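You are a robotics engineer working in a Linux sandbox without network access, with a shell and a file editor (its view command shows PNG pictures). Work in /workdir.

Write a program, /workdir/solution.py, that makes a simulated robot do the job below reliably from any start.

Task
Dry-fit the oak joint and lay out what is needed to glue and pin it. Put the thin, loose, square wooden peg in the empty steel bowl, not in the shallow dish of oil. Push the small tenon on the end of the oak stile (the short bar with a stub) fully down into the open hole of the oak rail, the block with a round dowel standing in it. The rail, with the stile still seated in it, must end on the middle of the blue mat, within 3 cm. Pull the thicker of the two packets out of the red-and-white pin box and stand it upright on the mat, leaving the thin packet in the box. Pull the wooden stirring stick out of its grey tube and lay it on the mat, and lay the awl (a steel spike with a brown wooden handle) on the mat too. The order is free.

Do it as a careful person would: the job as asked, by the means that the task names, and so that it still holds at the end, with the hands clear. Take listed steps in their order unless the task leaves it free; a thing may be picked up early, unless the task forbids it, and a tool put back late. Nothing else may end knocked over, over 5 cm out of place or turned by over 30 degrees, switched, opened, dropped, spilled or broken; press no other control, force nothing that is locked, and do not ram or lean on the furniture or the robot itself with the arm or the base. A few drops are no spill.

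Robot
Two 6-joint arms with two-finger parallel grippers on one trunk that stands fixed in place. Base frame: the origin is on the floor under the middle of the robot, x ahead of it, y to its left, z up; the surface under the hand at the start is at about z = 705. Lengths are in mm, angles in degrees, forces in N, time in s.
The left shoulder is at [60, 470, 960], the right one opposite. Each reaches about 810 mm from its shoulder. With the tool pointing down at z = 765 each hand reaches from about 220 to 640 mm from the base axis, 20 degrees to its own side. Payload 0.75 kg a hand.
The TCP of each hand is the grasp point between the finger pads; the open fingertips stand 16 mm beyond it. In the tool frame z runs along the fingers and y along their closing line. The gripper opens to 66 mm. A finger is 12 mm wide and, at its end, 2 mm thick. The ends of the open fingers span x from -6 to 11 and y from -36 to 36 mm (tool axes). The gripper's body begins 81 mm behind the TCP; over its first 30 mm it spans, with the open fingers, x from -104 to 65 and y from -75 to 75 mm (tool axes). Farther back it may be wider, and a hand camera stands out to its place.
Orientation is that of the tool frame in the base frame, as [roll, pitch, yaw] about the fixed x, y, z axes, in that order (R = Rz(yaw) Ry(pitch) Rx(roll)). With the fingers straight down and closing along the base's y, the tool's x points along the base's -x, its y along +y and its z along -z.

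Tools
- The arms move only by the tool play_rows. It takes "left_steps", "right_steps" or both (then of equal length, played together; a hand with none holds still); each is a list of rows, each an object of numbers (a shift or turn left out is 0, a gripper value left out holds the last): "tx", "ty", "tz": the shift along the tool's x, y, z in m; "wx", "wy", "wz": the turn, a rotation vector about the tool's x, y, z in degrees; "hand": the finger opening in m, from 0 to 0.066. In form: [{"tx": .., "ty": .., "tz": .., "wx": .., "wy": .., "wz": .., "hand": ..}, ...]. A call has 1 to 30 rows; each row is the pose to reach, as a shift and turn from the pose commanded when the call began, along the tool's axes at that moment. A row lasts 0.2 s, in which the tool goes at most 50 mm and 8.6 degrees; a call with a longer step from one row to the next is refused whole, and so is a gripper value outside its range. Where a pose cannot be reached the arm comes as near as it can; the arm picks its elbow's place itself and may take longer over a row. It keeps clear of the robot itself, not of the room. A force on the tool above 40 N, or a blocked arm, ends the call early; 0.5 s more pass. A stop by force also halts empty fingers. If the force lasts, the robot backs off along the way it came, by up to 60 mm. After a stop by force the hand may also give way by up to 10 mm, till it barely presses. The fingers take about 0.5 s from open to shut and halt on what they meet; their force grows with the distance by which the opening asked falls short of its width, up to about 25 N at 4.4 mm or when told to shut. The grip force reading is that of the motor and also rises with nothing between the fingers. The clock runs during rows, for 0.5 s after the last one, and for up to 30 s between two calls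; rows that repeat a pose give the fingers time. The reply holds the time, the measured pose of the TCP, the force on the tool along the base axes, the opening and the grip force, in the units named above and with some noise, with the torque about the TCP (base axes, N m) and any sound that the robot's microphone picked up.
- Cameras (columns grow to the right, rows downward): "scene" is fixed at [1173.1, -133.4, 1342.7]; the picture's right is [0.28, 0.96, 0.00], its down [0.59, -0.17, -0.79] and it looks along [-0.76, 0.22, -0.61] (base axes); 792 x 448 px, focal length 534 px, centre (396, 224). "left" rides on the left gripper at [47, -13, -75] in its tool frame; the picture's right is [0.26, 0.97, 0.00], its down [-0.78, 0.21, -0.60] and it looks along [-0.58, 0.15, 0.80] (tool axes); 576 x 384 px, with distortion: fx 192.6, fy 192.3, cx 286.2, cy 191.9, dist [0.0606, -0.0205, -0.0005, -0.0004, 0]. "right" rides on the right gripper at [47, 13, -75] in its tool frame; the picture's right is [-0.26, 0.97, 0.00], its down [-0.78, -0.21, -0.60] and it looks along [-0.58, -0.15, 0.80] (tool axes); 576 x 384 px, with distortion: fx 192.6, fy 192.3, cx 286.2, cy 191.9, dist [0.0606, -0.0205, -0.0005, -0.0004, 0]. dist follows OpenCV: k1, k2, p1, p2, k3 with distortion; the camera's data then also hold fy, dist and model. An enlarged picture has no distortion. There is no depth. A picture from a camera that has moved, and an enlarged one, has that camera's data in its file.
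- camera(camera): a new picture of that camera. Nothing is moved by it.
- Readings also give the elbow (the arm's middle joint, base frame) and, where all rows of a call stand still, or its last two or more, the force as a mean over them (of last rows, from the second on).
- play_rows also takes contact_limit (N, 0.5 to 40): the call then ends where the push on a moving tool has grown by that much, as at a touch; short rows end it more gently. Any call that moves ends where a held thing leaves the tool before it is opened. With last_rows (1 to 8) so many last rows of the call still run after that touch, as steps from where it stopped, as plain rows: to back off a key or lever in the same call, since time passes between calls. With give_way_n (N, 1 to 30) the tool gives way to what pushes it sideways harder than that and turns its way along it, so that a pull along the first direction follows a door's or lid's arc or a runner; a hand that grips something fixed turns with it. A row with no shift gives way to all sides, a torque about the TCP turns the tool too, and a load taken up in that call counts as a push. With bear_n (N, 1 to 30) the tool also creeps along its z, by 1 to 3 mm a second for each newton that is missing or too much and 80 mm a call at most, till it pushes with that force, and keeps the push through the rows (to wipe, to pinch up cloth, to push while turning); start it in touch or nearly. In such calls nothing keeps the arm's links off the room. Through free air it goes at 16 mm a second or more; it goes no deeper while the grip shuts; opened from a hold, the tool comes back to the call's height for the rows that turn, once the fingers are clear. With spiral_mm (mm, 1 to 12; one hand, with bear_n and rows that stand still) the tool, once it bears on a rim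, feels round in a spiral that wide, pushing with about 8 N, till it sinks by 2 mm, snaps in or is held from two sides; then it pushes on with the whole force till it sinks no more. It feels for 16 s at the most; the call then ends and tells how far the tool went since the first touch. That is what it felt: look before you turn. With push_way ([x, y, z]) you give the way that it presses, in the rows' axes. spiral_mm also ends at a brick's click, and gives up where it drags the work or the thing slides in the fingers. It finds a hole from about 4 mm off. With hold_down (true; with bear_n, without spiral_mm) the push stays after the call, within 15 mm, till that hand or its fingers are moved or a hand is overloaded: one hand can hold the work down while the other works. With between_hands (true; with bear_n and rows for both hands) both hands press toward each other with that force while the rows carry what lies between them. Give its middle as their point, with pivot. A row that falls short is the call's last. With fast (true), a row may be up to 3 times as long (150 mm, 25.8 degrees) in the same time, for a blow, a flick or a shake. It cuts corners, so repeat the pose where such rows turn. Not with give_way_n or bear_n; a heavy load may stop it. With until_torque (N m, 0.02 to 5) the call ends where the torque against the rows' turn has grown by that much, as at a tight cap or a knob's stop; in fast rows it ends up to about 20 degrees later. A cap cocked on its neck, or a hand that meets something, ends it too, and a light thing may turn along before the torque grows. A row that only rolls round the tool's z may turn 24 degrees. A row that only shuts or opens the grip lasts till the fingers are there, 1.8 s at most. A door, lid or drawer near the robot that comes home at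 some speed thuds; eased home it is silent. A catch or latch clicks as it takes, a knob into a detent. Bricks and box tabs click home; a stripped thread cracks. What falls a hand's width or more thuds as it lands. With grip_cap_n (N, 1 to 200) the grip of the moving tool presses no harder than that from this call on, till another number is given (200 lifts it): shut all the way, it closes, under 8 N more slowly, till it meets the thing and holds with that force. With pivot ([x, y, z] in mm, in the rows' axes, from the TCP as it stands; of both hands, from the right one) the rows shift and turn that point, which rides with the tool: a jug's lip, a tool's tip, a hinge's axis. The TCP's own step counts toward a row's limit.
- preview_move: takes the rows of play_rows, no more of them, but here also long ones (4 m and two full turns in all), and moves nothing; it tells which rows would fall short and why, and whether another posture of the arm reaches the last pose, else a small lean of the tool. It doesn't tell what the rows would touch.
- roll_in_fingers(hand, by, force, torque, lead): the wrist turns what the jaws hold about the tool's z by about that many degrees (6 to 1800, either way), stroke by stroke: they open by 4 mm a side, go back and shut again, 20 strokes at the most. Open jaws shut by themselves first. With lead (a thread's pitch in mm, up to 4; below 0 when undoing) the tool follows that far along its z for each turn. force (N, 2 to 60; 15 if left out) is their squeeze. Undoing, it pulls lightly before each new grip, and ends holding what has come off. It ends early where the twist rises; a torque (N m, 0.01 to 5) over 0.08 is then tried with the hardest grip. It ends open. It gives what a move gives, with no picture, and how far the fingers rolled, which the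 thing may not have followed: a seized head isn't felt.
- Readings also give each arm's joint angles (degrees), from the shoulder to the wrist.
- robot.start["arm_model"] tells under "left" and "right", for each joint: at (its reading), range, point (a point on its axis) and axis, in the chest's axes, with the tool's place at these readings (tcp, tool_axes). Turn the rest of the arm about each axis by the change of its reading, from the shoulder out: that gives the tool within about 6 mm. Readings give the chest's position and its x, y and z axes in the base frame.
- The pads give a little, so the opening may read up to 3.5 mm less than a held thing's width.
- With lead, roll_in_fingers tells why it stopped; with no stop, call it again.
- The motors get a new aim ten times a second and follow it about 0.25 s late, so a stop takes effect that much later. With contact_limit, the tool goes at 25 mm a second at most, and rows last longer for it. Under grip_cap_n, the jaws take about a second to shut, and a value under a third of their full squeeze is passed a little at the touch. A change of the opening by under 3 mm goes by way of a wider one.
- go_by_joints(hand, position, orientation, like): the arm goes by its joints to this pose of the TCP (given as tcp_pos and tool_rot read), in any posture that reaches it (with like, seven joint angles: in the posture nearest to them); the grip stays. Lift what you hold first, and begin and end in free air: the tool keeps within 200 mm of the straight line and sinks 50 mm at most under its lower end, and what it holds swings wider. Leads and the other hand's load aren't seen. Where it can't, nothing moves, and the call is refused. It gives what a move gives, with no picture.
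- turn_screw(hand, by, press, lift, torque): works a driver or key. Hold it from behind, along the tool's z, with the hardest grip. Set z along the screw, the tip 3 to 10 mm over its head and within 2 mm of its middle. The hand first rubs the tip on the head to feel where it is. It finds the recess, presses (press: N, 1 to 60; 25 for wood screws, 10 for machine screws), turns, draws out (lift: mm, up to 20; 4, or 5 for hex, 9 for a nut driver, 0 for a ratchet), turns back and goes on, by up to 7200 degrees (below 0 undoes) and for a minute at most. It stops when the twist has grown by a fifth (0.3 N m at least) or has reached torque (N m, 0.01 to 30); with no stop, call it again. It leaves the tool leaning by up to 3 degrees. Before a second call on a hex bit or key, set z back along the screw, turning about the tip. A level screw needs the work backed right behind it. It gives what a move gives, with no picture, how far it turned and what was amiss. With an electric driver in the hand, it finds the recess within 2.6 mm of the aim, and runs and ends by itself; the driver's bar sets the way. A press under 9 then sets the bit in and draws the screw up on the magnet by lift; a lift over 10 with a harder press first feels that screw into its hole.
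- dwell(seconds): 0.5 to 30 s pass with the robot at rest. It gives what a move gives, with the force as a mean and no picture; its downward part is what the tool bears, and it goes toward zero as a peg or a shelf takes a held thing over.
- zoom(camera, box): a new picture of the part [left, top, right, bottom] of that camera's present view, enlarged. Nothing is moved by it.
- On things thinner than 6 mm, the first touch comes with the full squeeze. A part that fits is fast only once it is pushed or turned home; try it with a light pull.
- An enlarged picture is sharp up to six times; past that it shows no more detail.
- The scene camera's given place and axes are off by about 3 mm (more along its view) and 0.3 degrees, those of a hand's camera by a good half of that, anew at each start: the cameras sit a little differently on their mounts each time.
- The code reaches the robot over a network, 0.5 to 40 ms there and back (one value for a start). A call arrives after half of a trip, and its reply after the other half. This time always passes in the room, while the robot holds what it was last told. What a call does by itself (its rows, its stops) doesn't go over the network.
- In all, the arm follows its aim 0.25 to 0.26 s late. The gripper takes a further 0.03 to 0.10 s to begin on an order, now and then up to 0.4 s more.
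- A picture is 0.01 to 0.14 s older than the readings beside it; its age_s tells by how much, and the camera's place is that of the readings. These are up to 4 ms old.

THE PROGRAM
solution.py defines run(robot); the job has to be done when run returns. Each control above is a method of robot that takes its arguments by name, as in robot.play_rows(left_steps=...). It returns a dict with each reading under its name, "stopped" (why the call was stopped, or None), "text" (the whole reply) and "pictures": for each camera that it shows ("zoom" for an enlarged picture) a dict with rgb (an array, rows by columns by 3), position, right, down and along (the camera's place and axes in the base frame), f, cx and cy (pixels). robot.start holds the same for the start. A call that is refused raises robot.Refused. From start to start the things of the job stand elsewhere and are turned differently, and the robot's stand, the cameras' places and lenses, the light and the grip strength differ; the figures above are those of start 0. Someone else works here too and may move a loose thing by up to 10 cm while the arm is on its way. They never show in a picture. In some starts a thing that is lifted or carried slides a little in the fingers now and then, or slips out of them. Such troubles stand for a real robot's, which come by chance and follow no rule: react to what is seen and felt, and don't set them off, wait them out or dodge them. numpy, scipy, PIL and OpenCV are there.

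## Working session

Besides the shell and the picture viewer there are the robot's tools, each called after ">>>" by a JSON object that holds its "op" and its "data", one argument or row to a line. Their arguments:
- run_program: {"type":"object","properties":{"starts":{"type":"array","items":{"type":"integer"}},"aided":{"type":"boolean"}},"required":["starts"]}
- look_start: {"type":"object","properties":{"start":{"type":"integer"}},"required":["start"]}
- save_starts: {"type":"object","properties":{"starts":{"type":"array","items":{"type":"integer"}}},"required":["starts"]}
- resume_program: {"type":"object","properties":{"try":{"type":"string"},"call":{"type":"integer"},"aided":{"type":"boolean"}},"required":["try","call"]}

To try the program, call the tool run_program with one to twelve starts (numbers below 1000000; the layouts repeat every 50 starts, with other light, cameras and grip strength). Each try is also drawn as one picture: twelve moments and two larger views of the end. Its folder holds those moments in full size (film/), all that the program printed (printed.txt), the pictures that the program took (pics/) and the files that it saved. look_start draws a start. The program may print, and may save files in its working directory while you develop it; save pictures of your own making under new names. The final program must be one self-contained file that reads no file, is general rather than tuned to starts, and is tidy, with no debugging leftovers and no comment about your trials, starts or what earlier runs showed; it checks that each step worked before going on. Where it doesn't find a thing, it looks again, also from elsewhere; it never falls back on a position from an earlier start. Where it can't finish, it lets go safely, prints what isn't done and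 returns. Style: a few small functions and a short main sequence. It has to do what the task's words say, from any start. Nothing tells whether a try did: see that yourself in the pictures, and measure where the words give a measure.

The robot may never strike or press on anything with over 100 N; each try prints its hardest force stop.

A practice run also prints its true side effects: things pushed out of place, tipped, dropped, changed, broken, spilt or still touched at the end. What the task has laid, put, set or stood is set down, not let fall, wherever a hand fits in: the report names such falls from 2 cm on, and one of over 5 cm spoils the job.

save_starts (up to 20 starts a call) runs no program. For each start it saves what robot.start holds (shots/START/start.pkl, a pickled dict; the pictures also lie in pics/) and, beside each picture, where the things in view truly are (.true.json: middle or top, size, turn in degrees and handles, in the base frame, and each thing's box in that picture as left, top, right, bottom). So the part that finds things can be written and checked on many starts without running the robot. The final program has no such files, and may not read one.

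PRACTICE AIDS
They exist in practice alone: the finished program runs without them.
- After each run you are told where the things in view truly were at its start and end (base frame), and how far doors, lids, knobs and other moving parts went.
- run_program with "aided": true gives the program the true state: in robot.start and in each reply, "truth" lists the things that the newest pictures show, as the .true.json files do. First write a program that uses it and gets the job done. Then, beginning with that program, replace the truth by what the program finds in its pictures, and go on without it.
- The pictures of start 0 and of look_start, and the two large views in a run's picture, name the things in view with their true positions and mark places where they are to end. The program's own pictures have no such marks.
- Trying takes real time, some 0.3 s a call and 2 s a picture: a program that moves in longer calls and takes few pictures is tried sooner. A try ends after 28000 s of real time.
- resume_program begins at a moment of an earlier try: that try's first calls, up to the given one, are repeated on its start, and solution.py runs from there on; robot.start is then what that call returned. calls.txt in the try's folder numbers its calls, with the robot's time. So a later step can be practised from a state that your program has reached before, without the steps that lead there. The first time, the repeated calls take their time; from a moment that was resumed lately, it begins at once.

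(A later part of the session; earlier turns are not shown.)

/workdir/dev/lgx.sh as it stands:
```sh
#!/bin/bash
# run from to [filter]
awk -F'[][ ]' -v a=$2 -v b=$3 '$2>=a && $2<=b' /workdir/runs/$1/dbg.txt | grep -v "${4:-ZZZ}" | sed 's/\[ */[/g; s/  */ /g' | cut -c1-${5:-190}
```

View /workdir/runs/021_start78/film.png

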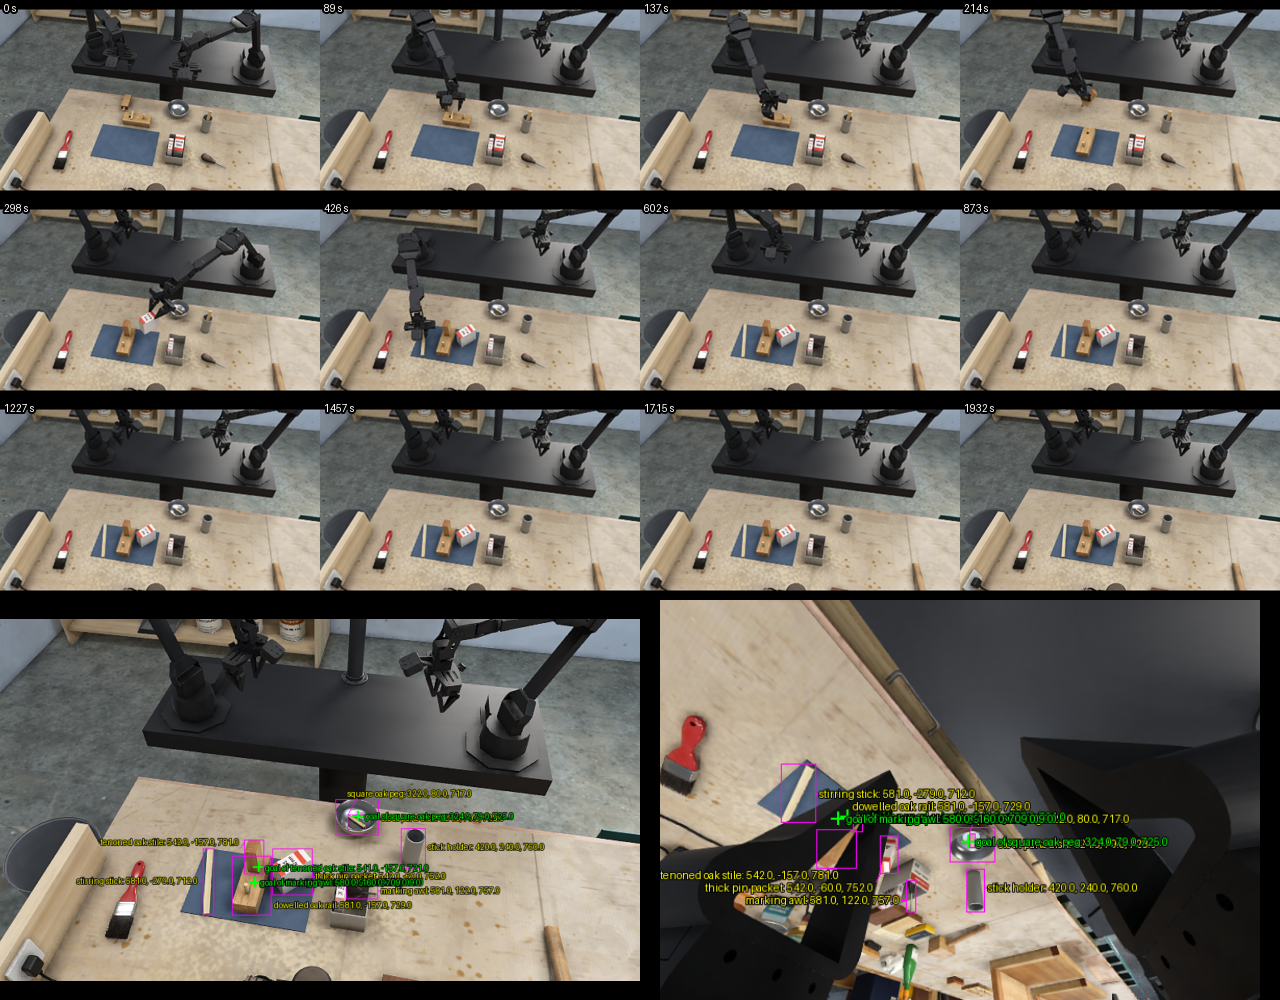

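```bash
cd /workdir/dev; ./lgx.sh 021_start73 60 520 'look|best|nudge|ALIGN|settle|slide|travel|fingers' 220; echo; ./lgx.sh 021_start80 0 400 'look|best|nudge|ALIGN|settle|slide|travel|fingers' 220
```

```text
[60 142s] slide right miss [0.3 -0.1 -0.3] [0. 0.1 0.1] at [313.6 -90.2 761.3] lead [0.3 -0. -0.8 -0.1 -0.5 0.3] F [-6.6, -9.5, 5.7] 
[62 142s] look 61 scene f2385 2.2s rail:0.76/0.90[1.1 0.8 0.2] stile:0.81/0.71[0.8 0.7 -0. ] bowl:0.73/0.43[2.7 1. -0.4] peg:0.62/0.28[2.8 1. 0.3]
[62 142s] look 62 right f182 2.2s rail:0.83/0.79[1.1 0.8 0.2] bowl:0.54/0.21[2.7 1. -0.4]
[62 142s] settle right miss [-0.6 0.5 -0.3] [0.1 0. 0.1] at [312.6 -89.7 761.3] lead [0.2 0. -0.8 -0. -0.6 0.2] F [-6.6, -9.5, 5.7] 
[63 147s] slide right miss [1.3 0.6 0.3] [-0.1 -0. 0.1] at [314.4 -82.2 734.8] lead [0.2 -0.1 -0.6 0.5 -0.6 -0.4] F [-6.4, -9.3, 6.2] 
[63 147s] settle right miss [1.3 0.6 0.3] [-0.1 -0. 0.1] at [314.4 -82.2 734.8] lead [0.2 -0.1 -0.6 0.5 -0.6 -0.4] F [-6.4, -9.3, 6.2] 
[64 148s] fingers 0 -> 59.6
[65 150s] slide right miss [-3.9 -2.5 -2.5] [0.4 -0.7 0.1] at [310.9 -83.2 781.3] lead [-0.1 -2.8 -0.5 0.1 -0. 0.1] F [2.4, 2.4, -12.0] 
[67 150s] look 66 scene f2321 2.3s rail:0.78/0.75[1.4 1.1 -0. ] stile:0.87/0.33[0.9 0.7 -0. ] bowl:0.74/0.41[2.7 0.9 -0.4] peg:0.52/0.23[2.8 1. 0.2]
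[67 150s] look 67 right f182 2.3s mat:0.95/0.17[1.7 -0.7 0. ] rail:0.88/0.56[1.4 1.1 -0. ]
[67 150s] PLACE rail True 1 [581.7 -160.7 729. ] -1 hand [586.5 -160.5 737.8] lean 15 toward -1 x 180 0.1s
[69 160s] travel right miss [-1.6 -4.7 -3.7] [-0.5 -0.7 -0.2] at [584.9 -165.2 789.1] lead [0.1 -0.6 -0.2 -0.2 -0.6 0.1] F [2.6, 2.1, 1.8] 
[71 160s] look 70 scene f1520 2.3s mat:0.98/0.54[1.4 -0.7 0.1] rail:0.81/0.50[1. -0.4 1.3] stile:0.79/0.74[0.7 0.8 -0. ] box:0.72/0.30[2.8 0. 0.5]
[71 160s] look 71 right f182 2.3s mat:0.93/0.18[1.4 -0.7 0.1] rail:0.82/0.61[1. -0.4 1.3]
[74 160s] look 72 right f193 2.8s mat:0.91/0.17[1.3 -0.8 0.2] rail:0.82/0.61[1.1 -0. 1.2]
[74 160s] look 73 scene f1173 2.8s mat:0.97/0.90[1.3 -0.8 0.2] rail:0.85/0.49[1.1 -0. 1.2] stile:0.59/0.32[0.7 0.7 -0. ] box:0.75/0.58[2.7 0. 0.5] thin :0.60/0.41[2.4 0.1 0.1] packe:0.74/0.17[2.9 -0.3 0.1]
[74 160s] look 74 right f182 2.8s mat:0.93/0.18[1.3 -0.8 0.2] rail:0.84/0.58[1.1 -0. 1.2]
[75 168s] slide right miss [-3.7 -3.4 -5.9] [-0.7 -0.8 0.3] at [582.4 -164.2 746. ] lead [0.2 -0.8 -0.3 -0.1 -0.6 0.3] F [-8.8, -6.2, 3.3] 
[77 168s] look 76 scene f1564 2.1s mat:0.96/0.62[1.3 -0.8 0.2] rail:0.83/0.47[1.4 -0.2 1.4] stile:0.61/0.60[0.6 0.8 -0. ] box:0.73/0.24[2.8 0. 0.5]
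[77 168s] look 77 right f182 2.1s rail:0.82/0.60[1.4 -0.2 1.4]
[78 172s] slide right miss [1. 0.8 1.6] [0.1 -0.1 -0.3] at [587.1 -160. 738.5] lead [0.3 -0.7 -0.2 -0.4 -1.1 0.3] F [-21.5, -14.8, 7.6] 
[79 173s] fingers 66 -> 66.2
[80 175s] slide right miss [0.7 1. 3.4] [0. 0.4 -0.1] at [574.3 -158.4 795.3] lead [0.2 -3.2 0.4 -0. 0. 0.2] F [19.8, 13.4, -8.0] 
[81 176s] fingers 66 -> 66.2
[83 176s] look 82 scene f1576 1.9s mat:0.98/0.68[1.3 -0.9 0.1] rail:0.80/0.83[0.6 -0.5 0.2] stile:0.67/0.37[0.6 0.7 -0. ] box:0.75/0.24[2.9 -0.1 0.5]
[83 176s] look 83 right f182 1.9s mat:0.97/0.24[1.3 -0.9 0.1] rail:0.77/0.87[0.6 -0.5 0.2]
[83 176s] GRIP stile right w 40 grace 0 [311.2 -229.2 728.8] lean 23 toward -0 x 179 q [56.2 28.5 132.1 -76.2 18.1 122.8] site [-11.4 0. 8.9] 0.1s
[84 184s] travel right miss [-1.9 0.7 0.1] [-0.1 0. 0.1] at [288.1 -228.4 779.8] lead [-0.2 -0. 0.3 -0.2 -0.5 -0.1] F [1.6, 2.7, 4.4] 
[87 184s] look 85 right f193 2.4s mat:0.93/0.49[1.3 -0.9 0.1] rail:0.56/0.25[0.6 -0.5 0.2] stile:0.00/1.00[10.6 63.7 -0. ]
[87 184s] look 86 scene f2848 2.4s stile:0.00/1.00[11.6 71.7 -0. ]
[87 184s] look 87 right f350 2.4s mat:0.00/0.18[1.3 -0.9 0.1] stile:0.00/1.00[14.6 87.7 -0. ]
[87 184s] best stile 0.13 [282.1 -281.8 720. ] 167 1.4s [-25.9 35.2 -0. ]
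[87 184s] track stile 0.00/3.00 [322.6 -229.3 720. ] [14.6 87.7 -0. ] 1.7s
[87 184s] best stile 0.08 [540.4 -159.8 787.1] 117 0.6s [232.4 157.2 67.1]
[87 184s] best stile 0.54 [311.1 -293.7 720. ] -0 1.9s [3.1 23.3 0. ]
[87 184s] PRINT the stile isn't to be seen
[88 194s] slide right miss [-0.1 0.1 2.2] [0.3 -0.1 0.1] at [271.3 -227.8 818.5] lead [0.3 -1.5 0.1 -0.4 0.2 0.7] F [5.9, 8.5, -9.4] 
[89 198s] travel right miss [0.4 1.5 0.9] [0. 0.1 0.1] at [150.4 -248.5 1040.9] lead [0.2 -1.4 -0.6 0.1 0.2 -0.1] F [1.8, 0.4, -8.1] 
[94 199s] look 91 scene f1018 3.8s mat:0.98/0.49[1.3 -0.9 0.1] rail:0.86/0.84[0.7 -0.5 0.2] bowl:0.86/1.00[2.7 0.6 -0.6] box:0.75/0.56 thin :0.70/0.51 packe:0.78/0.18[2.8 -0.3 0.1] tube:0.83/0.40[3.2 0.5 0.1] peg:0.61/0.
[94 199s] look 92 scene f1223 3.8s bowl:0.83/1.00[2.7 0.6 -0.6] box:0.80/0.50 thin :0.68/0.51 packe:0.81/0.41[2.8 -0.3 0.1] tube:0.85/0.90[3.2 0.5 0.1] stick:0.72/0.49[2.4 -0. -1. ] peg:0.58/0.86[2.8 0.8 0.1] awl:0.61/1.
[94 199s] look 93 scene f885 3.8s mat:0.97/0.95[1.3 -0.9 0.1] rail:0.87/0.97[0.7 -0.5 0.2] box:0.79/0.81 thin :0.67/0.53 packe:0.77/0.39[2.8 -0.3 0.1]
[94 199s] look 94 scene f920 3.8s mat:0.97/0.54[1.3 -0.9 0.1] rail:0.87/0.57[0.7 -0.5 0.2] bowl:0.85/1.00[2.7 0.6 -0.6] box:0.80/0.81 thin :0.69/0.53 packe:0.75/0.39[2.8 -0.3 0.1] tube:0.84/0.87[3.2 0.5 0.1] stick:0.71/0
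[94 199s] best stile 0.12 [542.9 -159.5 785.8] 34 1.0s [235.9 161.5 65.8]
[94 199s] best stile 0.75 [305.4 -321.1 720. ] -0 2.5s [-1.6 -0.1 0. ]
[94 199s] GRIP stile right w 40 grace 0 [290.5 -321. 726. ] lean 0 toward -85 x 0 q [34.9 24.4 137.3 -4.4 17.4 -147.9] site [-16. 0. 6.] 0.0s
[96 215s] travel right miss [0.6 -0.5 1. ] [-0. 0.1 -0.2] at [291.1 -321.4 782. ] lead [0. 0.4 0.3 -0.3 -0.7 0.2] F [3.2, 2.5, 5.7] 
[99 215s] look 97 right f193 2.6s stile:0.95/0.90[-0.6 -0. -0.1]
[99 215s] look 98 scene f2786 2.6s stile:0.83/1.00[-0.6 -0. -0.1]
[99 215s] look 99 right f341 2.6s stile:0.94/0.91[-0.6 -0. -0.1]
[100 220s] slide right miss [-0.8 -0.2 -1.2] [0.3 0. -0.3] at [289.6 -321.2 752.7] lead [-0.1 0. 0. 0.8 -0.3 -1. ] F [2.3, 1.3, 5.9] 
[102 220s] look 101 scene f2786 1.8s stile:0.79/0.92[-0.6 -0. -0.1]
[102 220s] look 102 right f293 1.8s stile:0.91/0.89[-0.6 -0. -0.1]
[106 226s] settle right miss [0.2 0.2 1.1] [-0.2 -0.1 0.1] at [290.6 -320.7 755. ] lead [-0.1 -1.8 0.2 -0.1 0.2 0.3] F [6.0, 5.3, -11.0] 
[107 228s] slide right miss [2.1 0.7 0.8] [-0.1 -0.1 -0. ] at [292.5 -320.3 726.7] lead [0.2 0.3 -0.5 -0.2 -0.6 0.4] F [-6.8, -4.7, 7.2] 
[108 228s] PRINT it found no way there; nothing moved
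[109 230s] slide right miss [5.1 3.6 3.6] [-0.5 -1.1 -0.3] at [297.8 -316.5 769.9] lead [-0.1 -1.6 0.6 0.5 0.5 -0.9] F [8.3, 4.0, -10.8] 
[111 237s] travel right miss [0.3 0.3 1.9] [-0.4 1.1 -0. ] at [150.3 -249.7 1041.9] lead [-0.2 -0.7 -1. 0.3 0.7 -0.2] F [2.2, 1.1, -8.2] 
[116 238s] look 113 scene f1023 4.0s mat:0.98/0.49[1.3 -0.9 0.1] rail:0.86/0.84[0.7 -0.5 0.2] bowl:0.86/1.00[2.6 0.4 -0.6] box:0.74/0.56 thin :0.69/0.47 packe:0.82/0.17[2.7 -0.2 0. ] tube:0.86/0.37[3.1 0.6 0.1] peg:0.61/
[116 238s] look 114 scene f1220 4.0s bowl:0.82/1.00[2.6 0.4 -0.6] box:0.80/0.52 thin :0.69/0.51 packe:0.76/0.41[2.7 -0.2 0. ] tube:0.87/0.90[3.1 0.6 0.1] stick:0.71/0.49[2.3 0.1 -0.9] peg:0.62/0.86[2.8 0.7 0.2] awl:0.64/
[116 238s] look 115 scene f885 4.0s mat:0.97/0.95[1.3 -0.9 0.1] rail:0.86/0.97[0.7 -0.5 0.2] box:0.78/0.81 thin :0.68/0.53 packe:0.73/0.39[2.7 -0.2 0. ]
[116 238s] look 116 scene f920 4.0s mat:0.97/0.54[1.3 -0.9 0.1] rail:0.87/0.57[0.7 -0.5 0.2] bowl:0.85/1.00[2.6 0.4 -0.6] box:0.80/0.81 thin :0.70/0.53 packe:0.79/0.39[2.7 -0.2 0. ] tube:0.82/0.87[3.1 0.6 0.1] stick:0.71
[116 238s] best stile 0.12 [542.9 -159.8 786.2] 65 1.0s [235.9 161.2 66.2]
[116 238s] best stile 0.75 [305.2 -320.7 720. ] 0 2.4s [-1.8 0.3 0. ]
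[117 251s] travel right miss [1. 1.3 -0.7] [0.2 0.1 0.1] at [291. -148.7 1019.3] lead [-0.1 -0.2 -0.7 0.1 -0.1 0.3] F [-8.5, -10.9, -5.4] 
[119 251s] look 118 right f193 1.7s mat:0.96/0.74[1.1 -1. 0.1] rail:0.57/0.94[0.7 -0.5 0.3] bowl:0.80/0.89[2.2 0.7 -0.6] tube:0.81/0.24[3.1 0.6 0.2] stile:0.76/1.00[-0.7 0.2 -0.1]
[119 251s] look 119 right f395 1.7s mat:0.95/0.43[1.1 -1. 0.1] rail:0.64/0.27[0.7 -0.5 0.3] bowl:0.84/0.33[2.2 0.7 -0.6] stile:0.84/1.00[-0.7 0.2 -0.1]
[119 251s] best peg 0.55 [317.3 107.4 713.3] 59 1.1s [-0.7 2.4 -3.7]
[119 251s] track peg 0.61/1.72 [320.4 105.9 717.1] [2.4 0.9 0.1] 1.8s
[120 262s] travel right miss [-1.4 -0.9 -1. ] [0.2 0. 0. ] at [148.6 -250.9 1039. ] lead [0.1 -1.2 -0.1 -0. 0.2 -0.2] F [4.7, 9.6, 4.9] 
[122 266s] travel left miss [-0.6 -0.2 -1.2] [0. 0. -0.3] at [379.4 169.8 1028.8] lead [-0.3 -0.1 -1.2 0.2 0.4 0.4] F [-11.8, 10.7, -6.2] 
[124 266s] look 123 left f193 2.0s mat:0.93/0.41[1.2 -1. 0.1] rail:0.46/0.18[0.8 -0.6 0.3] bowl:0.86/0.60[2.1 0.7 -0.6] box:0.66/0.38[2.5 -0.1 0.4] thin :0.54/0.35[2.1 -0. -0. ] packe:0.83/0.48[2.7 -0.2 0.1] tube:0.75/0.
[124 266s] look 124 left f395 2.0s bowl:0.90/0.60[2.1 0.7 -0.6] box:0.85/0.41[2.5 -0.1 0.4] thin :0.60/0.19[2.1 -0. -0. ] packe:0.82/0.33[2.7 -0.2 0.1] tube:0.75/0.93[3.4 0.5 0.2] stick:0.56/0.74[2.7 -0. -0.9] peg:0.72/0
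[124 266s] GRIP stile right w 40 grace 0 [278.3 -320.9 727.2] lean 7 toward -179 x 0 q [33.4 25.4 134.8 4.3 25.5 -157.2] site [-28.1 0. 7.3] 0.0s
[125 276s] travel left miss [-1.4 0.1 0.4] [-0.1 0.1 0.1] at [148.6 250.1 1040.4] lead [-0.1 -1.1 0. 0. -0.3 -0.4] F [4.1, -10.7, 5.7] 
[128 284s] travel right miss [0.5 -0.8 -1.9] [0.3 -0.1 -0.2] at [286. -321.6 779.9] lead [-0.2 -0.2 0.2 0.5 -0. -0.6] F [2.9, 2.2, 6.2] 
[131 284s] look 129 right f193 2.6s stile:0.86/0.84[-0.8 0.1 -0.2]
[131 284s] look 130 scene f2786 2.6s stile:0.83/1.00[-0.8 0.1 -0.2]
[131 284s] look 131 right f357 2.6s stile:0.89/0.85[-0.8 0.1 -0.2]
[132 288s] slide right miss [-0.2 0.6 -0.8] [-0.2 0.2 0.4] at [281.6 -320.2 754.1] lead [0.2 -0. 0.3 0.2 -0.3 0.1] F [3.5, 1.2, 6.9] 
[134 288s] look 133 scene f2786 1.9s stile:0.79/0.85[-0.7 0. -0.1]
[134 288s] look 134 right f281 1.9s stile:0.93/0.79[-0.7 0. -0.1]
[138 295s] settle right miss [-0.7 -0.6 -1.1] [0.1 -0. 0.3] at [281.2 -321.5 753.8] lead [0.1 -1.5 -0.5 0.3 0.5 -0.1] F [1.3, 0.0, -8.2] 
[139 296s] slide right miss [-1. 0.2 -1.8] [0.2 0.2 -0.1] at [277.3 -320.8 725.3] lead [-0. -0.2 -0.3 0.3 -0.2 -0.4] F [-4.9, -4.2, 7.1] 
[140 297s] settle right miss [1.2 0.3 0.9] [-0.2 -0.2 0.1] at [279.5 -320.8 728. ] lead [-0.1 -2.1 -0. 0.2 0.2 -0.2] F [-1.1, 0.2, -10.3] 
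[141 298s] fingers 0 -> 39.1
[143 302s] PRINT the right arm was stopped: stopped in row 5 (right hand): the held thing left the tool; the commanded pose is now the measured one
[144 303s] slide right miss [3.2 0.6 2.8] [-0.4 -0.4 0. ] at [288.4 -320.4 822.4] lead [0.2 -1.6 -0.5 -0.3 -0. 0.5] F [-1.6, -1.1, -10.4] 
[146 309s] travel right miss [0.7 -0.1 1.1] [-0.2 0.5 0.3] at [150.7 -250.1 1041.1] lead [0.2 -1.1 -0.8 -0. 0.3 0.4] F [1.4, 0.9, -9.0] 
[151 310s] look 148 scene f1023 4.0s mat:0.98/0.49[1.2 -1. 0.1] rail:0.86/0.84[0.7 -0.5 0.3] bowl:0.85/1.00[2.3 0.6 -0.7] box:0.74/0.56 thin :0.67/0.47 packe:0.79/0.17[2.7 -0.2 0.1] tube:0.86/0.37[3.3 0.5 0.3] peg:0.59/0
[151 310s] look 149 scene f1220 4.0s bowl:0.83/1.00[2.3 0.6 -0.7] box:0.80/0.52 thin :0.70/0.51 packe:0.80/0.41[2.7 -0.2 0.1] tube:0.85/0.90[3.3 0.5 0.3] stick:0.73/0.49[2.7 0. -0.8] peg:0.63/0.86[2.4 0.9 -0. ] awl:0.61/
[151 310s] look 150 scene f885 4.0s mat:0.97/0.95[1.2 -1. 0.1] rail:0.87/0.97[0.7 -0.5 0.3] box:0.78/0.81 thin :0.67/0.53 packe:0.78/0.39[2.7 -0.2 0.1]
[151 310s] look 151 scene f920 4.0s mat:0.97/0.54[1.2 -1. 0.1] rail:0.87/0.57[0.7 -0.5 0.3] bowl:0.85/1.00[2.3 0.6 -0.7] box:0.80/0.81 thin :0.70/0.53 packe:0.79/0.39[2.7 -0.2 0.1] tube:0.85/0.87[3.3 0.5 0.3] stick:0.69/
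[151 310s] best stile 0.12 [543. -159.5 784.6] 156 1.0s [241. 162.5 64.6]
[151 310s] best stile 0.78 [300.2 -321.5 720. ] 1 2.4s [-1.8 0.5 0. ]
[151 310s] GRIP stile right w 40 grace 0 [274.3 -322. 728.2] lean 15 toward -178 x 1 q [31.2 27.7 130.6 7.8 34.6 -163.4] site [-26.9 0. 8.3] 0.0s
[153 327s] travel right miss [-0.3 -0.8 -0.3] [0.2 0. 0. ] at [288.2 -322.4 781.1] lead [-0.1 0.1 0.1 0.3 -0.3 -0.2] F [2.7, 2.3, 5.5] 
[156 327s] look 154 right f193 2.5s stile:0.80/0.81[-0.9 0.6 -0. ]
[156 327s] look 155 scene f2768 2.5s stile:0.81/0.88[-0.9 0.6 -0. ]
[156 327s] look 156 right f368 2.5s stile:0.77/0.85[-0.9 0.6 -0. ]
[157 331s] slide right miss [-0.6 0.1 -1. ] [0.1 0.4 -0.1] at [280.7 -321.6 754.3] lead [0.2 -0.2 0.4 0.4 -0.5 -0.5] F [3.0, 0.9, 6.4] 
[159 331s] look 158 scene f2768 1.8s stile:0.75/0.69[-1. 0.5 -0.1]
[159 331s] look 159 right f241 1.8s stile:0.78/0.77[-1. 0.5 -0.1]
[163 337s] settle right miss [0.4 0.1 -0.7] [-0.1 -0.1 -0.2] at [281.7 -321.7 754.5] lead [-0.1 0. -0.4 -0. 0.3 -0.1] F [-6.1, -2.8, 4.5] 
[164 339s] slide right miss [-0.3 -0.5 -1.7] [0.1 -0.2 -0.2] at [273.8 -322.5 726.5] lead [0.1 -0.1 0.1 0.3 0.2 -0.5] F [4.5, 1.4, 5.5] 
[168 342s] settle right miss [-0.6 -0.3 -1.1] [-0.1 0.1 0.1] at [273.4 -322.3 727.1] lead [0. -1.7 0.1 -0.2 0.4 0.2] F [6.0, 5.3, -9.9] 
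[169 343s] fingers 0 -> 38.8
[170 345s] slide right miss [0.7 0.7 1.8] [-0.2 -0.3 0. ] at [273.6 -322.1 779. ] lead [0.1 -1.8 0.1 -0.3 0.2 0.4] F [6.9, 4.0, -10.2] 
[172 345s] look 171 scene f2726 2.2s stile:0.66/0.59[-1.2 0.5 0.8]
[172 345s] look 172 right f182 2.2s stile:0.80/0.48[-1.2 0.5 0.8]
[172 345s] PLACE stile True 1 [541.8 -159.1 781.9] 140 hand [535.2 -158.9 810.4] lean 105 toward -1 x -1 0.0s
[176 364s] travel right miss [-1.1 -0.8 -2.4] [-0.1 -0.6 0.1] at [534.2 -159.7 863. ] lead [0. -0.2 -1. -0.6 0.4 0.2] F [-7.4, -7.7, 7.6] 1.2s
[178 364s] look 177 scene f2203 1.9s mat:0.96/0.18[1.1 -1. 0.1] rail:0.85/0.29[0.6 -0.6 0.4] stile:0.61/0.93[1.9 -0.6 0.9]
[178 364s] look 178 right f182 1.9s stile:0.76/0.45[1.9 -0.6 0.9]
[181 364s] look 179 right f193 2.8s stile:0.93/0.32[1.9 -0.1 1.2]
[181 364s] look 180 scene f1584 2.8s mat:0.98/0.72[1.1 -1. 0.1] rail:0.85/0.94[0.6 -0.6 0.4] box:0.74/0.24[2.5 -0.1 0.4] stile:0.69/0.70[1.9 -0.1 1.2]
[181 364s] look 181 right f182 2.8s stile:0.94/0.38[1.9 -0.1 1.2]
[182 372s] slide right miss [-0.6 -0.5 1.8] [-0.3 -0.2 -0.2] at [534.6 -159.5 861.8] lead [-0.3 -2.7 0. -0.4 -0.2 -0. ] F [5.5, 9.3, -14.7] 
[184 372s] look 183 scene f1223 2.0s mat:0.98/0.71[1.1 -1. 0.1] rail:0.86/0.95[0.5 -0.6 0.4] box:0.74/0.58[2.5 -0.1 0.4] thin :0.66/0.55[2. 0. -0.1] packe:0.85/0.21[2.7 -0.2 0.1] stile:0.69/0.93[1.8 -0.4 1.2]
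[184 372s] look 184 right f182 2.0s stile:0.92/0.39[1.8 -0.4 1.2]
[187 376s] look 186 scene f1285 1.9s mat:0.98/0.72[1.1 -1. 0.1] rail:0.84/0.90[0.6 -0.7 0.4] box:0.72/0.55[2.6 -0.1 0.4] thin :0.63/0.46[2.1 0. -0.1] packe:0.77/0.18[2.7 -0.2 0.1] stile:0.54/0.93[1.4 -0.6 3.8]
[187 376s] look 187 right f182 1.9s stile:0.89/0.37[1.4 -0.6 3.8]
[188 380s] nudge [0.11, 0.0, 0.12] way [-4.3 -2.1 -5.2] cross [-3. -0.7] lead [-0.03, -0.45, -0.48] F [-3.7, -3.0, 5.8]
[189 380s] nudge [0.12, 0.0, 0.12] way [-4.4 -2.1 -5.5] cross [-3.1 -0.6] lead [0.07, -0.48, -0.29] F [0.6, -1.5, 5.4]
[190 381s] nudge [0.12, 0.0, 0.12] way [-3.3 -2.7 -4.3] cross [-2.3 -1.5] lead [0.05, -0.58, -0.2] F [-3.3, -6.1, 7.0]
[191 382s] nudge [0.05, 0.0, 0.12] way [-3.5 -3.4 -4.6] cross [-2.3 -2.1] lead [0.13, -0.59, -0.1] F [3.0, 2.6, 2.7]
[192 383s] nudge [0.02, 0.0, 0.12] way [-3.3 -2.9 -4.4] cross [-2.2 -1.7] lead [0.12, -0.61, 0.04] F [3.4, 3.1, 1.4]
[193 383s] nudge [0.04, 0.0, 0.12] way [-2.1 -3.2 -4. ] cross [-1.1 -2.1] lead [0.02, -0.58, 0.03] F [3.9, 3.4, 1.1]
< truncated lines 128-779 >
...0.59/0.34[3.4 0.2 1.7]
[272 468s] look 272 left f377 2.2s mat:0.67/0.26[1. -0.2 -0.1] stick:0.90/0.89[1.2 -0.2 -0.1]
[272 468s] GRIP stick right w 16 grace 0 [357. -212.5 722.9] lean 0 toward -3 x -60 q [39.6 35.1 111. 3.7 33.5 -79. ] site [71. 0. 15.] 0.4s
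[273 476s] travel left miss [0.3 2.3 -0.7] [0.2 -0. 0.2] at [150.3 252.3 1039.3] lead [-0.1 -1. -0.1 0.2 0.1 -0.2] F [3.2, -10.7, 2.3] 
[275 481s] travel right miss [-2.4 -1.7 -0.3] [0.2 0.1 -0.1] at [354.6 -214.1 777.6] lead [-0.1 0.2 -0.4 -0.1 -0.1 -0. ] F [2.8, 2.0, 6.4] 
[278 481s] look 276 right f193 3.3s rail:0.83/0.24[1.5 -0.8 0.4] packe:0.89/0.17[1.2 -0.4 0.1] stick:0.95/0.92[1.2 -0.2 -0.2]
[278 481s] look 277 scene f2409 3.3s bowl:0.89/0.29[3. 0.5 -0.3] packe:0.90/0.32[1.2 -0.4 0.1] stick:0.85/0.84[1.2 -0.2 -0.2] peg:0.60/0.33[3.4 0.2 1.7]
[278 481s] look 278 right f313 3.3s stick:0.95/0.92[1.2 -0.2 -0.2]
[279 486s] slide right miss [0.5 -0.1 -0.5] [-0. -0.2 0. ] at [357.5 -212.6 750.4] lead [0.1 -0. -0.7 0. -0.3 0. ] F [-7.4, -6.9, 4.9] 
[281 486s] look 280 scene f2409 2.0s bowl:0.88/0.29[3. 0.5 -0.3] packe:0.89/0.32[1.2 -0.5 0.1] stick:0.85/0.62[1.1 -0.2 -0.2] peg:0.60/0.33[3.4 0.2 1.7]
[281 486s] look 281 right f279 2.0s stick:0.95/0.74[1.1 -0.2 -0.2]
[281 486s] settle right miss [0.2 0. -0.3] [0. -0. 0.] at [357.1 -212.5 750.5] lead [0.1 -0. -0.8 -0.2 -0.3 0.2] F [-7.4, -6.9, 4.9] 
[282 490s] slide right miss [1.2 1.7 0.1] [-0.2 0. 0.2] at [358.1 -210.8 722.9] lead [0.1 -0.2 -0.5 -0.1 -0.4 0.4] F [-8.8, -6.9, 8.6] 
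[284 492s] settle right miss [-0. -0.9 0.4] [-0.4 -0.1 -0.6] at [356.9 -213.5 723.2] lead [-0.2 -2.4 0.1 0.1 0.1 -0.1] F [8.6, 8.5, -8.3] 
[285 494s] fingers 0 -> 15.1
[286 497s] slide right miss [1.7 1.1 2.5] [-0.8 -0. -0.1] at [359. -212.7 860.8] lead [-0. -2.1 -0.8 0.3 0.4 -0.2] F [-0.9, 0.4, -8.9] 
[288 497s] look 287 scene f2214 2.1s bowl:0.89/0.39[2.9 0.4 -0.3] stick:0.26/0.62[0.4 0.8 7.6]
[288 497s] look 288 right f249 2.1s mat:0.90/0.21[1.1 -0.2 -0.1] packe:0.88/0.22[1.3 -0.4 0.1] stick:0.44/0.18[0.4 0.8 7.6]
[288 497s] track stick 0.74/0.81 [323.9 -150.7 837.6] [0.9 0.3 -0.4] inhand [73.5 1.2 15.3 175.2 -0.4 -9.7] 0.3s
[288 497s] PLACE stick True 1 [531.8 -300.2 716. ] -150 hand [468.6 -337.7 731.3] lean 8 toward 65 x -151 0.1s
[290 507s] travel right miss [-1.9 -2.3 0.5] [-0.1 -0.4 -0.3] at [466.6 -340. 786.8] lead [0.1 0.1 -0.1 0.2 -0.7 -0.3] F [2.3, -0.1, 5.2] 
[292 507s] look 291 scene f1598 2.1s mat:0.95/0.60[1. -0.6 -0.1] rail:0.80/0.84[1.4 -0.6 0.4] stile:0.59/0.87[1.4 -0.8 0.7] packe:0.80/0.82[1.3 -0.5 0.1] stick:0.84/0.62[1.2 -0.3 0.5]
[292 507s] look 292 right f266 2.1s mat:0.93/0.56[1. -0.6 -0.1] stick:0.73/0.22[1.2 -0.3 0.5]
[295 507s] look 293 right f193 2.8s mat:0.92/0.54[1. -0.6 -0.1] stick:0.74/0.20[1.8 -0.3 0.3]
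[295 507s] look 294 scene f1273 2.8s mat:0.93/0.85[1. -0.6 -0.1] rail:0.80/0.84[1.4 -0.6 0.4] stile:0.57/0.85[1.4 -0.8 0.7] box:0.80/0.81[2.4 -0.4 0.5] thin :0.75/0.61[2.1 -0.5 0.3] packe:0.82/1.00[1.4 -0.4 0.1] stick:0.
[295 507s] look 295 right f275 2.8s mat:0.92/0.56[1. -0.6 -0.1] stick:0.73/0.22[1.8 -0.3 0.3]
[296 515s] slide right miss [1.1 0.6 0.6] [0. -0.1 0.2] at [469.8 -337.4 745.1] lead [0.1 -0.2 -0.4 0.3 -0.7 -0.2] F [-10.1, -3.3, 6.0] 
[298 515s] look 297 scene f1648 2.1s mat:0.89/0.61[1. -0.7 -0.1] rail:0.79/0.85[1.3 -0.6 0.4] stile:0.60/0.86[1.4 -0.8 0.7] packe:0.77/0.70[1.3 -0.4 0.2] stick:0.86/0.61[0.9 -1. 0.9]
[298 515s] look 298 right f265 2.1s mat:0.89/0.43[1. -0.7 -0.1] stick:0.74/0.21[0.9 -1. 0.9]
[299 520s] slide right miss [1.7 0.7 0.4] [-0.1 0.5 -0.2] at [470.7 -337.2 729.8] lead [0.2 -0.1 -0.8 -0.1 -0.2 0.1] F [-10.0, -2.7, 6.1] 
[300 521s] fingers 32 -> 31.7
[301 523s] slide right miss [0.5 0. 3. ] [-0.3 0.5 -0. ] at [468.6 -343.3 787.1] lead [-0.3 -2.1 -0.1 0.2 0.5 -0.2] F [12.0, 3.6, -7.8] 
[302 524s] fingers 66 -> 65.6
[304 524s] look 303 scene f1674 2.0s mat:0.92/0.60[0.8 -0.8 -0.2] rail:0.80/0.84[1.3 -0.7 0.5] stile:0.60/0.87[1.3 -0.9 0.7] packe:0.69/0.64[1.1 -0.5 0.2] stick:0.90/0.77[0.7 -0.8 0. ]
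[304 524s] look 304 right f335 2.0s mat:0.95/0.51[0.8 -0.8 -0.2] rail:0.78/0.22[1.3 -0.7 0.5] stick:0.89/1.00[0.7 -0.8 0. ]
[304 524s] GRIP awl left w 37 grace 0 [608.6 297.8 730.7] lean 16 toward 14 x 119 q [19.8 54.9 68.1 -11.3 46.8 -32. ] site [-39. 2.1 7.7] 2.4s
[306 535s] travel right miss [0.2 -0.1 -1. ] [-0.1 -0.1 -0. ] at [150.2 -250.1 1039. ] lead [0.1 -1.4 -0. 0.1 0.4 0. ] F [4.9, 8.5, 1.5] 
[309 542s] travel left miss [-1.5 3.3 -1.3] [-0.1 -0. 0.1] at [592.8 297.5 782.4] lead [0.1 -0. -0.7 -0.1 0.2 0.2] F [-0.3, 0.8, 5.4] 
[312 542s] ALIGN left [2. -0.9 0.4 0.1 -0.4 0.1] 0.57->0.62 0.5s
[312 542s] ALIGN left [0. -0.4 1.5 -0. 0.3 -0.4] 0.57->0.58 0.5s
[312 542s] look 310 left f193 3.4s awl:0.62/0.84[3.8 0.1 -0.8]
[312 542s] look 311 scene f2760 3.4s awl:0.64/0.74[3.8 0.1 -0.8]
[312 542s] look 312 left f318 3.4s awl:0.58/0.84[3.8 0.1 -0.8]
[312 542s] best awl 0.49 [571.2 370.7 720.2] -63 1.1s [-16.8 38.7 -0.8]
[312 542s] track awl 0.62/2.43 [591.8 332.1 720.2] [3.8 0.1 -0.8] 1.4s
[313 549s] slide left miss [0.1 -0.2 -0.2] [-0.2 -0.2 0.3] at [601.4 295.5 757.4] lead [-0.1 -0.5 -0.4 -0.3 -0.8 -0.2] F [-16.6, 5.6, 6.0] 
[315 549s] ALIGN left [-0. 0. 0. -0. 0. -0.] 0.57->0.57 1.0s
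[315 549s] look 314 scene f2760 3.0s awl:0.75/0.28[3.8 -0.2 -0.8]
[315 549s] look 315 left f220 3.0s awl:0.57/0.82[3.8 -0.2 -0.8]
[319 556s] settle left miss [0.1 -0.4 -2. ] [-0.2 -0.1 -0.2] at [601.3 295.1 755.7] lead [-0. -0.6 -0.2 -0.4 -0.5 0.5] F [-19.0, 6.0, 5.2] 
[320 558s] slide left miss [1.8 -0.8 1.1] [0.2 -0.1 0.2] at [610.4 296.5 731.8] lead [-0.3 -0.7 -0.1 -0.1 -1. 0.1] F [-16.7, 5.1, 6.6] 
[321 559s] settle left miss [1.3 -0.2 0.3] [0.2 0.6 0.2] at [609.9 297.1 731. ] lead [-0.1 -2.7 -0. -0.1 -0.3 -0.1] F [22.0, -8.3, -7.6] 
[322 560s] fingers 0 -> 34.7
[323 562s] slide left miss [-2. 0.5 -1. ] [-0.1 -0.3 0.1] at [607.8 298. 780.3] lead [-0.1 -3.1 -0.5 0.3 0.2 -0.4] F [2.7, -1.6, -9.3] 
[325 562s] look 324 scene f2665 2.0s 
[325 562s] look 325 left f182 2.0s awl:0.46/0.68[4.1 -1. 0.4]
[325 562s] track awl 0.56/0.81 [590.1 333. 770.4] [4.1 -1. 0.4] inhand [-40.1 1.9 6.8 165. -0.6 0. ] 0.2s
[325 562s] PLACE awl False 1 [380. 0. 720.1] -150 hand [414.3 19.7 729.9] lean 4 toward 30 x -150 0.8s
[327 572s] travel left miss [-1.2 0.7 -0.5] [0.4 -0.1 -0. ] at [413.1 20.4 784.4] lead [0.1 -0.6 0.4 -0.2 -0.7 0.1] F [3.1, -3.4, 4.6] 
[329 572s] look 328 scene f2488 2.3s box:0.83/0.20[2.4 -0.4 0.5] tube:0.77/0.41[2.9 0.3 0.1] awl:0.93/0.20[1.9 -0.8 -0.6]
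[329 572s] look 329 left f182 2.3s bowl:0.74/0.44[2.8 0.5 -0.4] packe:0.94/0.26[1.2 -0.5 0.2] awl:0.46/0.69[1.9 -0.8 -0.6] peg:0.63/0.80[3. 0.1 1.3]
[329 572s] track awl 0.58/0.89 [378.9 0.2 774.4] [1.9 -0.8 -0.6] inhand [-40.1 2. 6.8 165. -0.8 -0.1] 0.2s
[332 572s] look 330 left f193 3.2s bowl:0.79/0.39[2.8 0.5 -0.3] packe:0.95/0.25[1.3 -0.6 0.2] awl:0.45/0.67[1.7 -0.8 -0.7] peg:0.63/0.57[2.8 0.2 1.2]
[332 572s] look 331 scene f2472 3.2s box:0.84/0.21[2.5 -0.4 0.5] tube:0.77/0.41[3. 0.3 0.1] awl:0.93/0.20[1.7 -0.8 -0.7]
[332 572s] look 332 left f182 3.2s bowl:0.80/0.44[2.8 0.5 -0.3] packe:0.94/0.25[1.3 -0.6 0.2] awl:0.46/0.69[1.7 -0.8 -0.7] peg:0.66/0.80[2.8 0.2 1.2]
[332 572s] track awl 0.52/1.55 [377.7 0.2 772.3] [1.7 -0.8 -0.7] inhand [-40.1 1.9 6.8 164.9 -0.8 0.1] 0.3s
[333 582s] slide left miss [-0.5 0.8 -1.7] [0. 0.1 0.1] at [413.8 20.4 742.2] lead [-0.2 -0.5 -0.7 -0.1 -0.1 -0.1] F [-6.6, 7.9, 6.0] 
[335 582s] look 334 scene f2561 2.2s box:0.85/0.27[2.5 -0.4 0.5] packe:0.86/0.17[1.3 -0.5 0.2] tube:0.68/0.21[3. 0.4 0.1] awl:0.82/0.21[2.1 -0.6 -1.2]
[335 582s] look 335 left f182 2.2s bowl:0.85/0.36[2.6 0.6 -0.4] awl:0.46/0.68[2.1 -0.6 -0.2] peg:0.58/0.31[2.8 0.3 1.2]
[335 582s] track awl 0.55/0.89 [379.1 0.4 731.8] [2.1 -0.6 -0.2] inhand [-40.1 2. 6.9 164.9 -0.9 0.1] 0.2s
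[336 587s] slide left miss [2.1 -0.6 1.7] [-0.4 0.1 0.3] at [416.4 19. 730.8] lead [-0.1 -0.4 -0.7 0. -0.2 -0.3] F [-15.3, 18.6, 6.9] 
[337 589s] fingers 53 -> 52.9
[338 591s] slide left miss [0.8 0.1 2.3] [-0. 0. -0.2] at [413.7 17.3 788.4] lead [0.2 -3.4 0.1 0.2 -0.2 0. ] F [-1.3, 2.4, -7.8] 
[339 593s] fingers 66 -> 65.9
[341 593s] look 340 scene f2561 2.3s box:0.85/0.34[2.4 -0.3 0.5] packe:0.84/0.22[1.1 -0.4 0.2] tube:0.63/0.18[2.9 0.5 0.1] awl:0.47/0.30[1.4 -0.7 -1. ]
[341 593s] look 341 left f282 2.3s bowl:0.84/0.39[2.5 0.6 -0.4] box:0.73/0.39[2.4 -0.3 0.5] awl:0.61/0.82[1.4 -0.7 -1. ] peg:0.56/0.69[2.5 0.3 1.1]
[341 593s] GRIP awl right w 37 grace 0 [423.6 20.7 729.6] lean 20 toward 51 x -153 q [52.6 56.4 65.7 2.2 37.1 26.6] site [-47.5 0.8 6.2] 1.6s
[343 603s] travel left miss [0.2 1.2 -2.2] [0. -0.3 -0.1] at [150.2 251.2 1037.8] lead [0.2 -1.4 -0.2 0.2 0.3 -0. ] F [6.5, -10.1, 3.6] 
[345 609s] travel right miss [0.1 0.2 -1.8] [-0.1 -0.4 -0. ] at [411.6 6. 779.3] lead [-0.2 -0.8 0.8 0.1 -0.9 -0.1] F [1.5, 3.6, 4.9] 
[348 609s] look 346 right f193 3.2s mat:0.87/0.16[0.7 -0.4 -0.2] bowl:0.78/0.19[2.3 0.8 -0.4] box:0.72/0.58[2.5 -0.2 0.5] packe:0.86/0.34[1.2 -0.4 0.2] tube:0.77/0.19[2.9 0.5 0.1] awl:0.55/0.80[1.4 -0.7 -1. ]
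[348 609s] look 347 scene f2574 3.2s box:0.89/0.35[2.5 -0.2 0.5] packe:0.80/0.23[1.2 -0.4 0.2] tube:0.62/0.16[2.9 0.5 0.1] awl:0.54/0.63[1.4 -0.7 -1. ]
[348 609s] look 348 right f182 3.2s mat:0.88/0.17[0.7 -0.4 -0.2] bowl:0.75/0.20[2.3 0.8 -0.4] box:0.73/0.58[2.5 -0.2 0.5] packe:0.88/0.38[1.2 -0.4 0.2] tube:0.92/0.21[2.9 0.5 0.1] awl:0.57/0.82[1.4 -0.7 -1. ]
[348 609s] best awl 0.52 [382.7 -1.6 720. ] -150 1.3s [1.7 -0.6 -1. ]
[348 609s] track awl 0.55/2.26 [382.4 -1.7 720. ] [1.4 -0.7 -1. ] 1.6s
[349 616s] slide right miss [1.4 1.1 0.7] [-0.1 0.3 0.1] at [418.9 14.3 756.4] lead [-0.2 -0.5 -0.5 0.3 -0.6 -0.5] F [-10.3, -14.2, 4.9] 
[351 616s] look 350 scene f2574 2.4s box:0.86/0.35[2.4 -0.3 0.5] packe:0.87/0.23[1.2 -0.5 0.2] tube:0.63/0.16[2.9 0.5 0.1] awl:0.68/0.19[1.4 -0.7 -1. ]
[351 616s] look 351 right f182 2.4s bowl:0.70/0.15[2.2 0.8 -0.4] box:0.77/0.26[2.4 -0.3 0.5] packe:0.86/0.25[1.2 -0.5 0.2] tube:0.91/0.17[2.9 0.5 0.1] awl:0.52/0.80[1.4 -0.7 -1. ]
[351 616s] best awl 0.52 [382.8 -1.8 720. ] -149 0.9s [1.8 -0.8 -1. ]
[351 616s] track awl 0.55/0.98 [382.4 -1.7 720. ] [1.4 -0.7 -1. ] 1.1s
[355 624s] settle right miss [-1.9 -0.6 -1.9] [-0.2 -0.2 0.2] at [415.4 12.6 753.8] lead [0. -0.5 -0.1 0. 0.2 -0.2] F [0.8, 0.5, 3.8] 
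[356 626s] slide right miss [0.5 -0. 0.4] [-0.2 0.1 0.1] at [424. 20.8 729.9] lead [-0.2 -0.4 -0.7 0.5 -0.4 -0.4] F [-10.4, -13.1, 6.8] 
[356 626s] settle right miss [0.5 -0. 0.4] [-0.2 0.1 0.1] at [424. 20.8 729.9] lead [-0.2 -0.4 -0.7 0.5 -0.4 -0.4] F [-10.4, -13.1, 6.8] 
[357 627s] fingers 0 -> 35.8
[358 629s] slide right miss [-0.6 -0.2 1.6] [0.1 0.2 -0.3] at [424.8 21.3 780.8] lead [-0.1 -2.9 -0.4 0.1 0.6 -0.4] F [13.5, 16.5, -7.5] 
[360 629s] look 359 scene f2472 2.4s box:0.83/0.23[2.4 -0.2 0.5] tube:0.79/0.37[2.8 0.5 0.1]
[360 629s] look 360 right f182 2.4s mat:0.79/0.18[0.7 -0.4 -0.2] box:0.86/0.16[2.4 -0.2 0.5] packe:0.91/0.29[1.2 -0.5 0.2] tube:0.89/0.27[2.8 0.5 0.1] awl:0.50/0.69[0.9 -0.6 -0.1]
[360 629s] track awl 0.50/0.79 [382.9 -1.6 771.9] [0.9 -0.6 -0.1] inhand [-48.2 0.8 5.8 170.7 -1.6 -25.1] 0.2s
[360 629s] PLACE awl True 1 [550.8 -340.6 724.1] -165 hand [597.2 -329.3 733.2] lean 22 toward 34 x -168 0.3s
[362 640s] travel right miss [-1.8 -2.2 -2.1] [-0.1 -0.4 -0. ] at [595.4 -331.4 786.1] lead [-0.1 -0.5 0.1 0.2 -0.4 -0.2] F [2.6, 0.1, 4.0] 
[364 640s] look 363 scene f2042 2.5s mat:0.93/0.30[0.8 -0.5 -0.2] rail:0.76/0.59[1.1 -0.5 0.5] stile:0.56/0.75[1.1 -0.7 0.7] stick:0.87/0.54[0.6 -0.7 0. ]
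[364 640s] look 364 right f182 2.5s mat:0.69/0.26[0.8 -0.5 -0.2] rail:0.84/0.33[1.1 -0.5 0.5] stick:0.79/0.41[0.6 -0.7 0. ] awl:0.53/0.70[-0.6 -2.1 1.7]
[364 640s] track awl 0.58/0.77 [548.4 -343.1 776.7] [-0.6 -2.1 1.7] inhand [-48.7 0.7 5.2 170.9 -1.2 -23.5] 0.3s
[367 640s] look 365 right f193 3.2s mat:0.69/0.25[0.9 -0.6 -0.2] rail:0.90/0.29[1.1 -0.3 0.5] stick:0.84/0.40[0.6 -0.6 0. ] awl:0.51/0.58[-0.4 -2.2 1. ]
[367 640s] look 366 scene f1270 3.2s mat:0.93/0.77[0.9 -0.6 -0.2] rail:0.80/0.84[1.1 -0.3 0.5] stile:0.59/0.85[1.1 -0.5 0.7] box:0.76/0.81 thin :0.74/0.60[2.1 -0.5 0.3] packe:0.81/1.00[1. -0.3 0.2] stick:0.86/0.53[0.6 -0
[367 640s] look 367 right f182 3.2s mat:0.69/0.23[0.9 -0.6 -0.2] rail:0.89/0.34[1.1 -0.3 0.5] stick:0.87/0.42[0.6 -0.6 0. ] awl:0.53/0.69[-0.4 -2.2 1. ]
[368 649s] slide right miss [-0.5 0.4 -0.6] [0. 0.1 0. ] at [597.3 -328.6 745.9] lead [0.1 -0.3 -1.1 0.1 0. -0.1] F [-14.0, -3.2, 5.5] 
[370 649s] look 369 scene f2111 2.6s mat:0.91/0.28[0.9 -0.7 -0.2] rail:0.75/0.64[1.1 -0.4 0.5] stile:0.53/0.59[1.1 -0.7 0.7] stick:0.90/0.58[0.6 -0.7 0. ]
[370 649s] look 370 right f182 2.6s rail:0.93/0.18[1.1 -0.4 0.5] stick:0.86/0.30[0.6 -0.7 0. ] awl:0.53/0.68[0.4 -2.6 2.1]
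[370 649s] track awl 0.57/0.76 [550.4 -340.6 737.1] [0.4 -2.6 2.1] inhand [-48.7 0.6 5.1 170.9 -0.7 -23.1] 0.3s
[371 654s] slide right miss [3.2 1.8 2.1] [0.2 0.6 0.2] at [601.1 -327.3 733.6] lead [-0.1 -0.3 -0.8 -0.2 -0.2 0.3] F [-14.9, -2.6, 6.9] 
[372 656s] fingers 53 -> 53.1
[373 658s] slide right miss [0.6 0.8 2.2] [-0.1 0.3 0.2] at [586.6 -338.7 787.2] lead [-0.3 -2.8 0.1 0.2 0.4 -0. ] F [14.7, 2.0, -8.4] 
[374 659s] fingers 66 -> 65.8
[376 659s] look 375 scene f2135 2.2s mat:0.80/0.30[0.6 -0.8 -0.2] rail:0.75/0.64[0.9 -0.6 0.5] stile:0.49/0.50[0.9 -0.8 0.7] stick:0.89/0.57[0.3 -0.8 -0. ] awl:0.49/0.73[-0. -2.5 -0.9]
[376 659s] look 376 right f182 2.2s mat:0.69/0.16[0.6 -0.8 -0.2] rail:0.86/0.31[0.9 -0.6 0.5] stick:0.91/0.38[0.3 -0.8 -0. ] awl:0.59/0.81[-0. -2.5 -0.9]
[376 659s] best awl 0.56 [555.3 -339.5 724.1] -164 0.9s [0.3 -2.5 -0.9]
[376 659s] track awl 0.57/1.57 [555. -339.5 724.1] [-0. -2.5 -0.9] 1.1s
[378 670s] travel right miss [0.5 -0.9 0.2] [0.2 0.1 -0. ] at [150.5 -250.9 1040.2] lead [0.5 -1.1 0. -0.2 0.2 0.4] F [5.5, 10.4, 1.5] 
[383 671s] look 380 scene f1002 3.6s mat:0.96/0.43[0.7 -0.7 -0.2] rail:0.81/0.81[0.8 -0.6 0.5] stile:0.56/0.86[0.8 -0.8 0.7] bowl:0.89/1.00[2.6 0.6 -0.5] box:0.80/1.00 thin :0.77/0.59 packe:0.82/1.00[0.8 -0.5 0.2] tube:0
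[383 671s] look 381 scene f1096 3.6s bowl:0.92/1.00[2.6 0.6 -0.5] box:0.83/0.54 thin :0.84/0.35 packe:0.92/0.50[0.8 -0.5 0.2] tube:0.85/1.00[2.7 0.4 0.1] peg:0.71/1.00[2.6 0.3 0.9]
[383 671s] look 382 scene f1032 3.6s mat:0.93/0.92[0.7 -0.7 -0.2] rail:0.81/0.84[0.8 -0.6 0.5] stile:0.56/0.85[0.8 -0.8 0.7] box:0.79/0.99 thin :0.73/0.61 packe:0.82/1.00[0.8 -0.5 0.2] stick:0.85/1.00[0.2 -0.8 -0. ] awl:
[383 671s] look 383 scene f916 3.6s mat:0.91/0.41[0.7 -0.7 -0.2] rail:0.77/0.42[0.8 -0.6 0.5] bowl:0.93/0.66[2.6 0.6 -0.5] box:0.77/1.00 thin :0.75/0.59 packe:0.81/1.00[0.8 -0.5 0.2] tube:0.84/0.39[2.7 0.4 0.1]
[383 671s] best stile 0.52 [505.9 -237.5 779.3] 25 0.8s [0.9 -0.5 -1.7]
[383 671s] track stile 0.56/1.71 [505.8 -237.8 781.7] [0.8 -0.8 0.7] 1.2s
[383 671s] best awl 0.57 [554.4 -339. 724.1] -166 1.5s [-0.6 -2. -0.9]
[383 671s] track awl 0.60/1.30 [555.1 -339.4 724.1] [0.1 -2.4 -0.9] 1.8s
[383 671s] PRINT calls 383 sim 671.0 cpu 323
```

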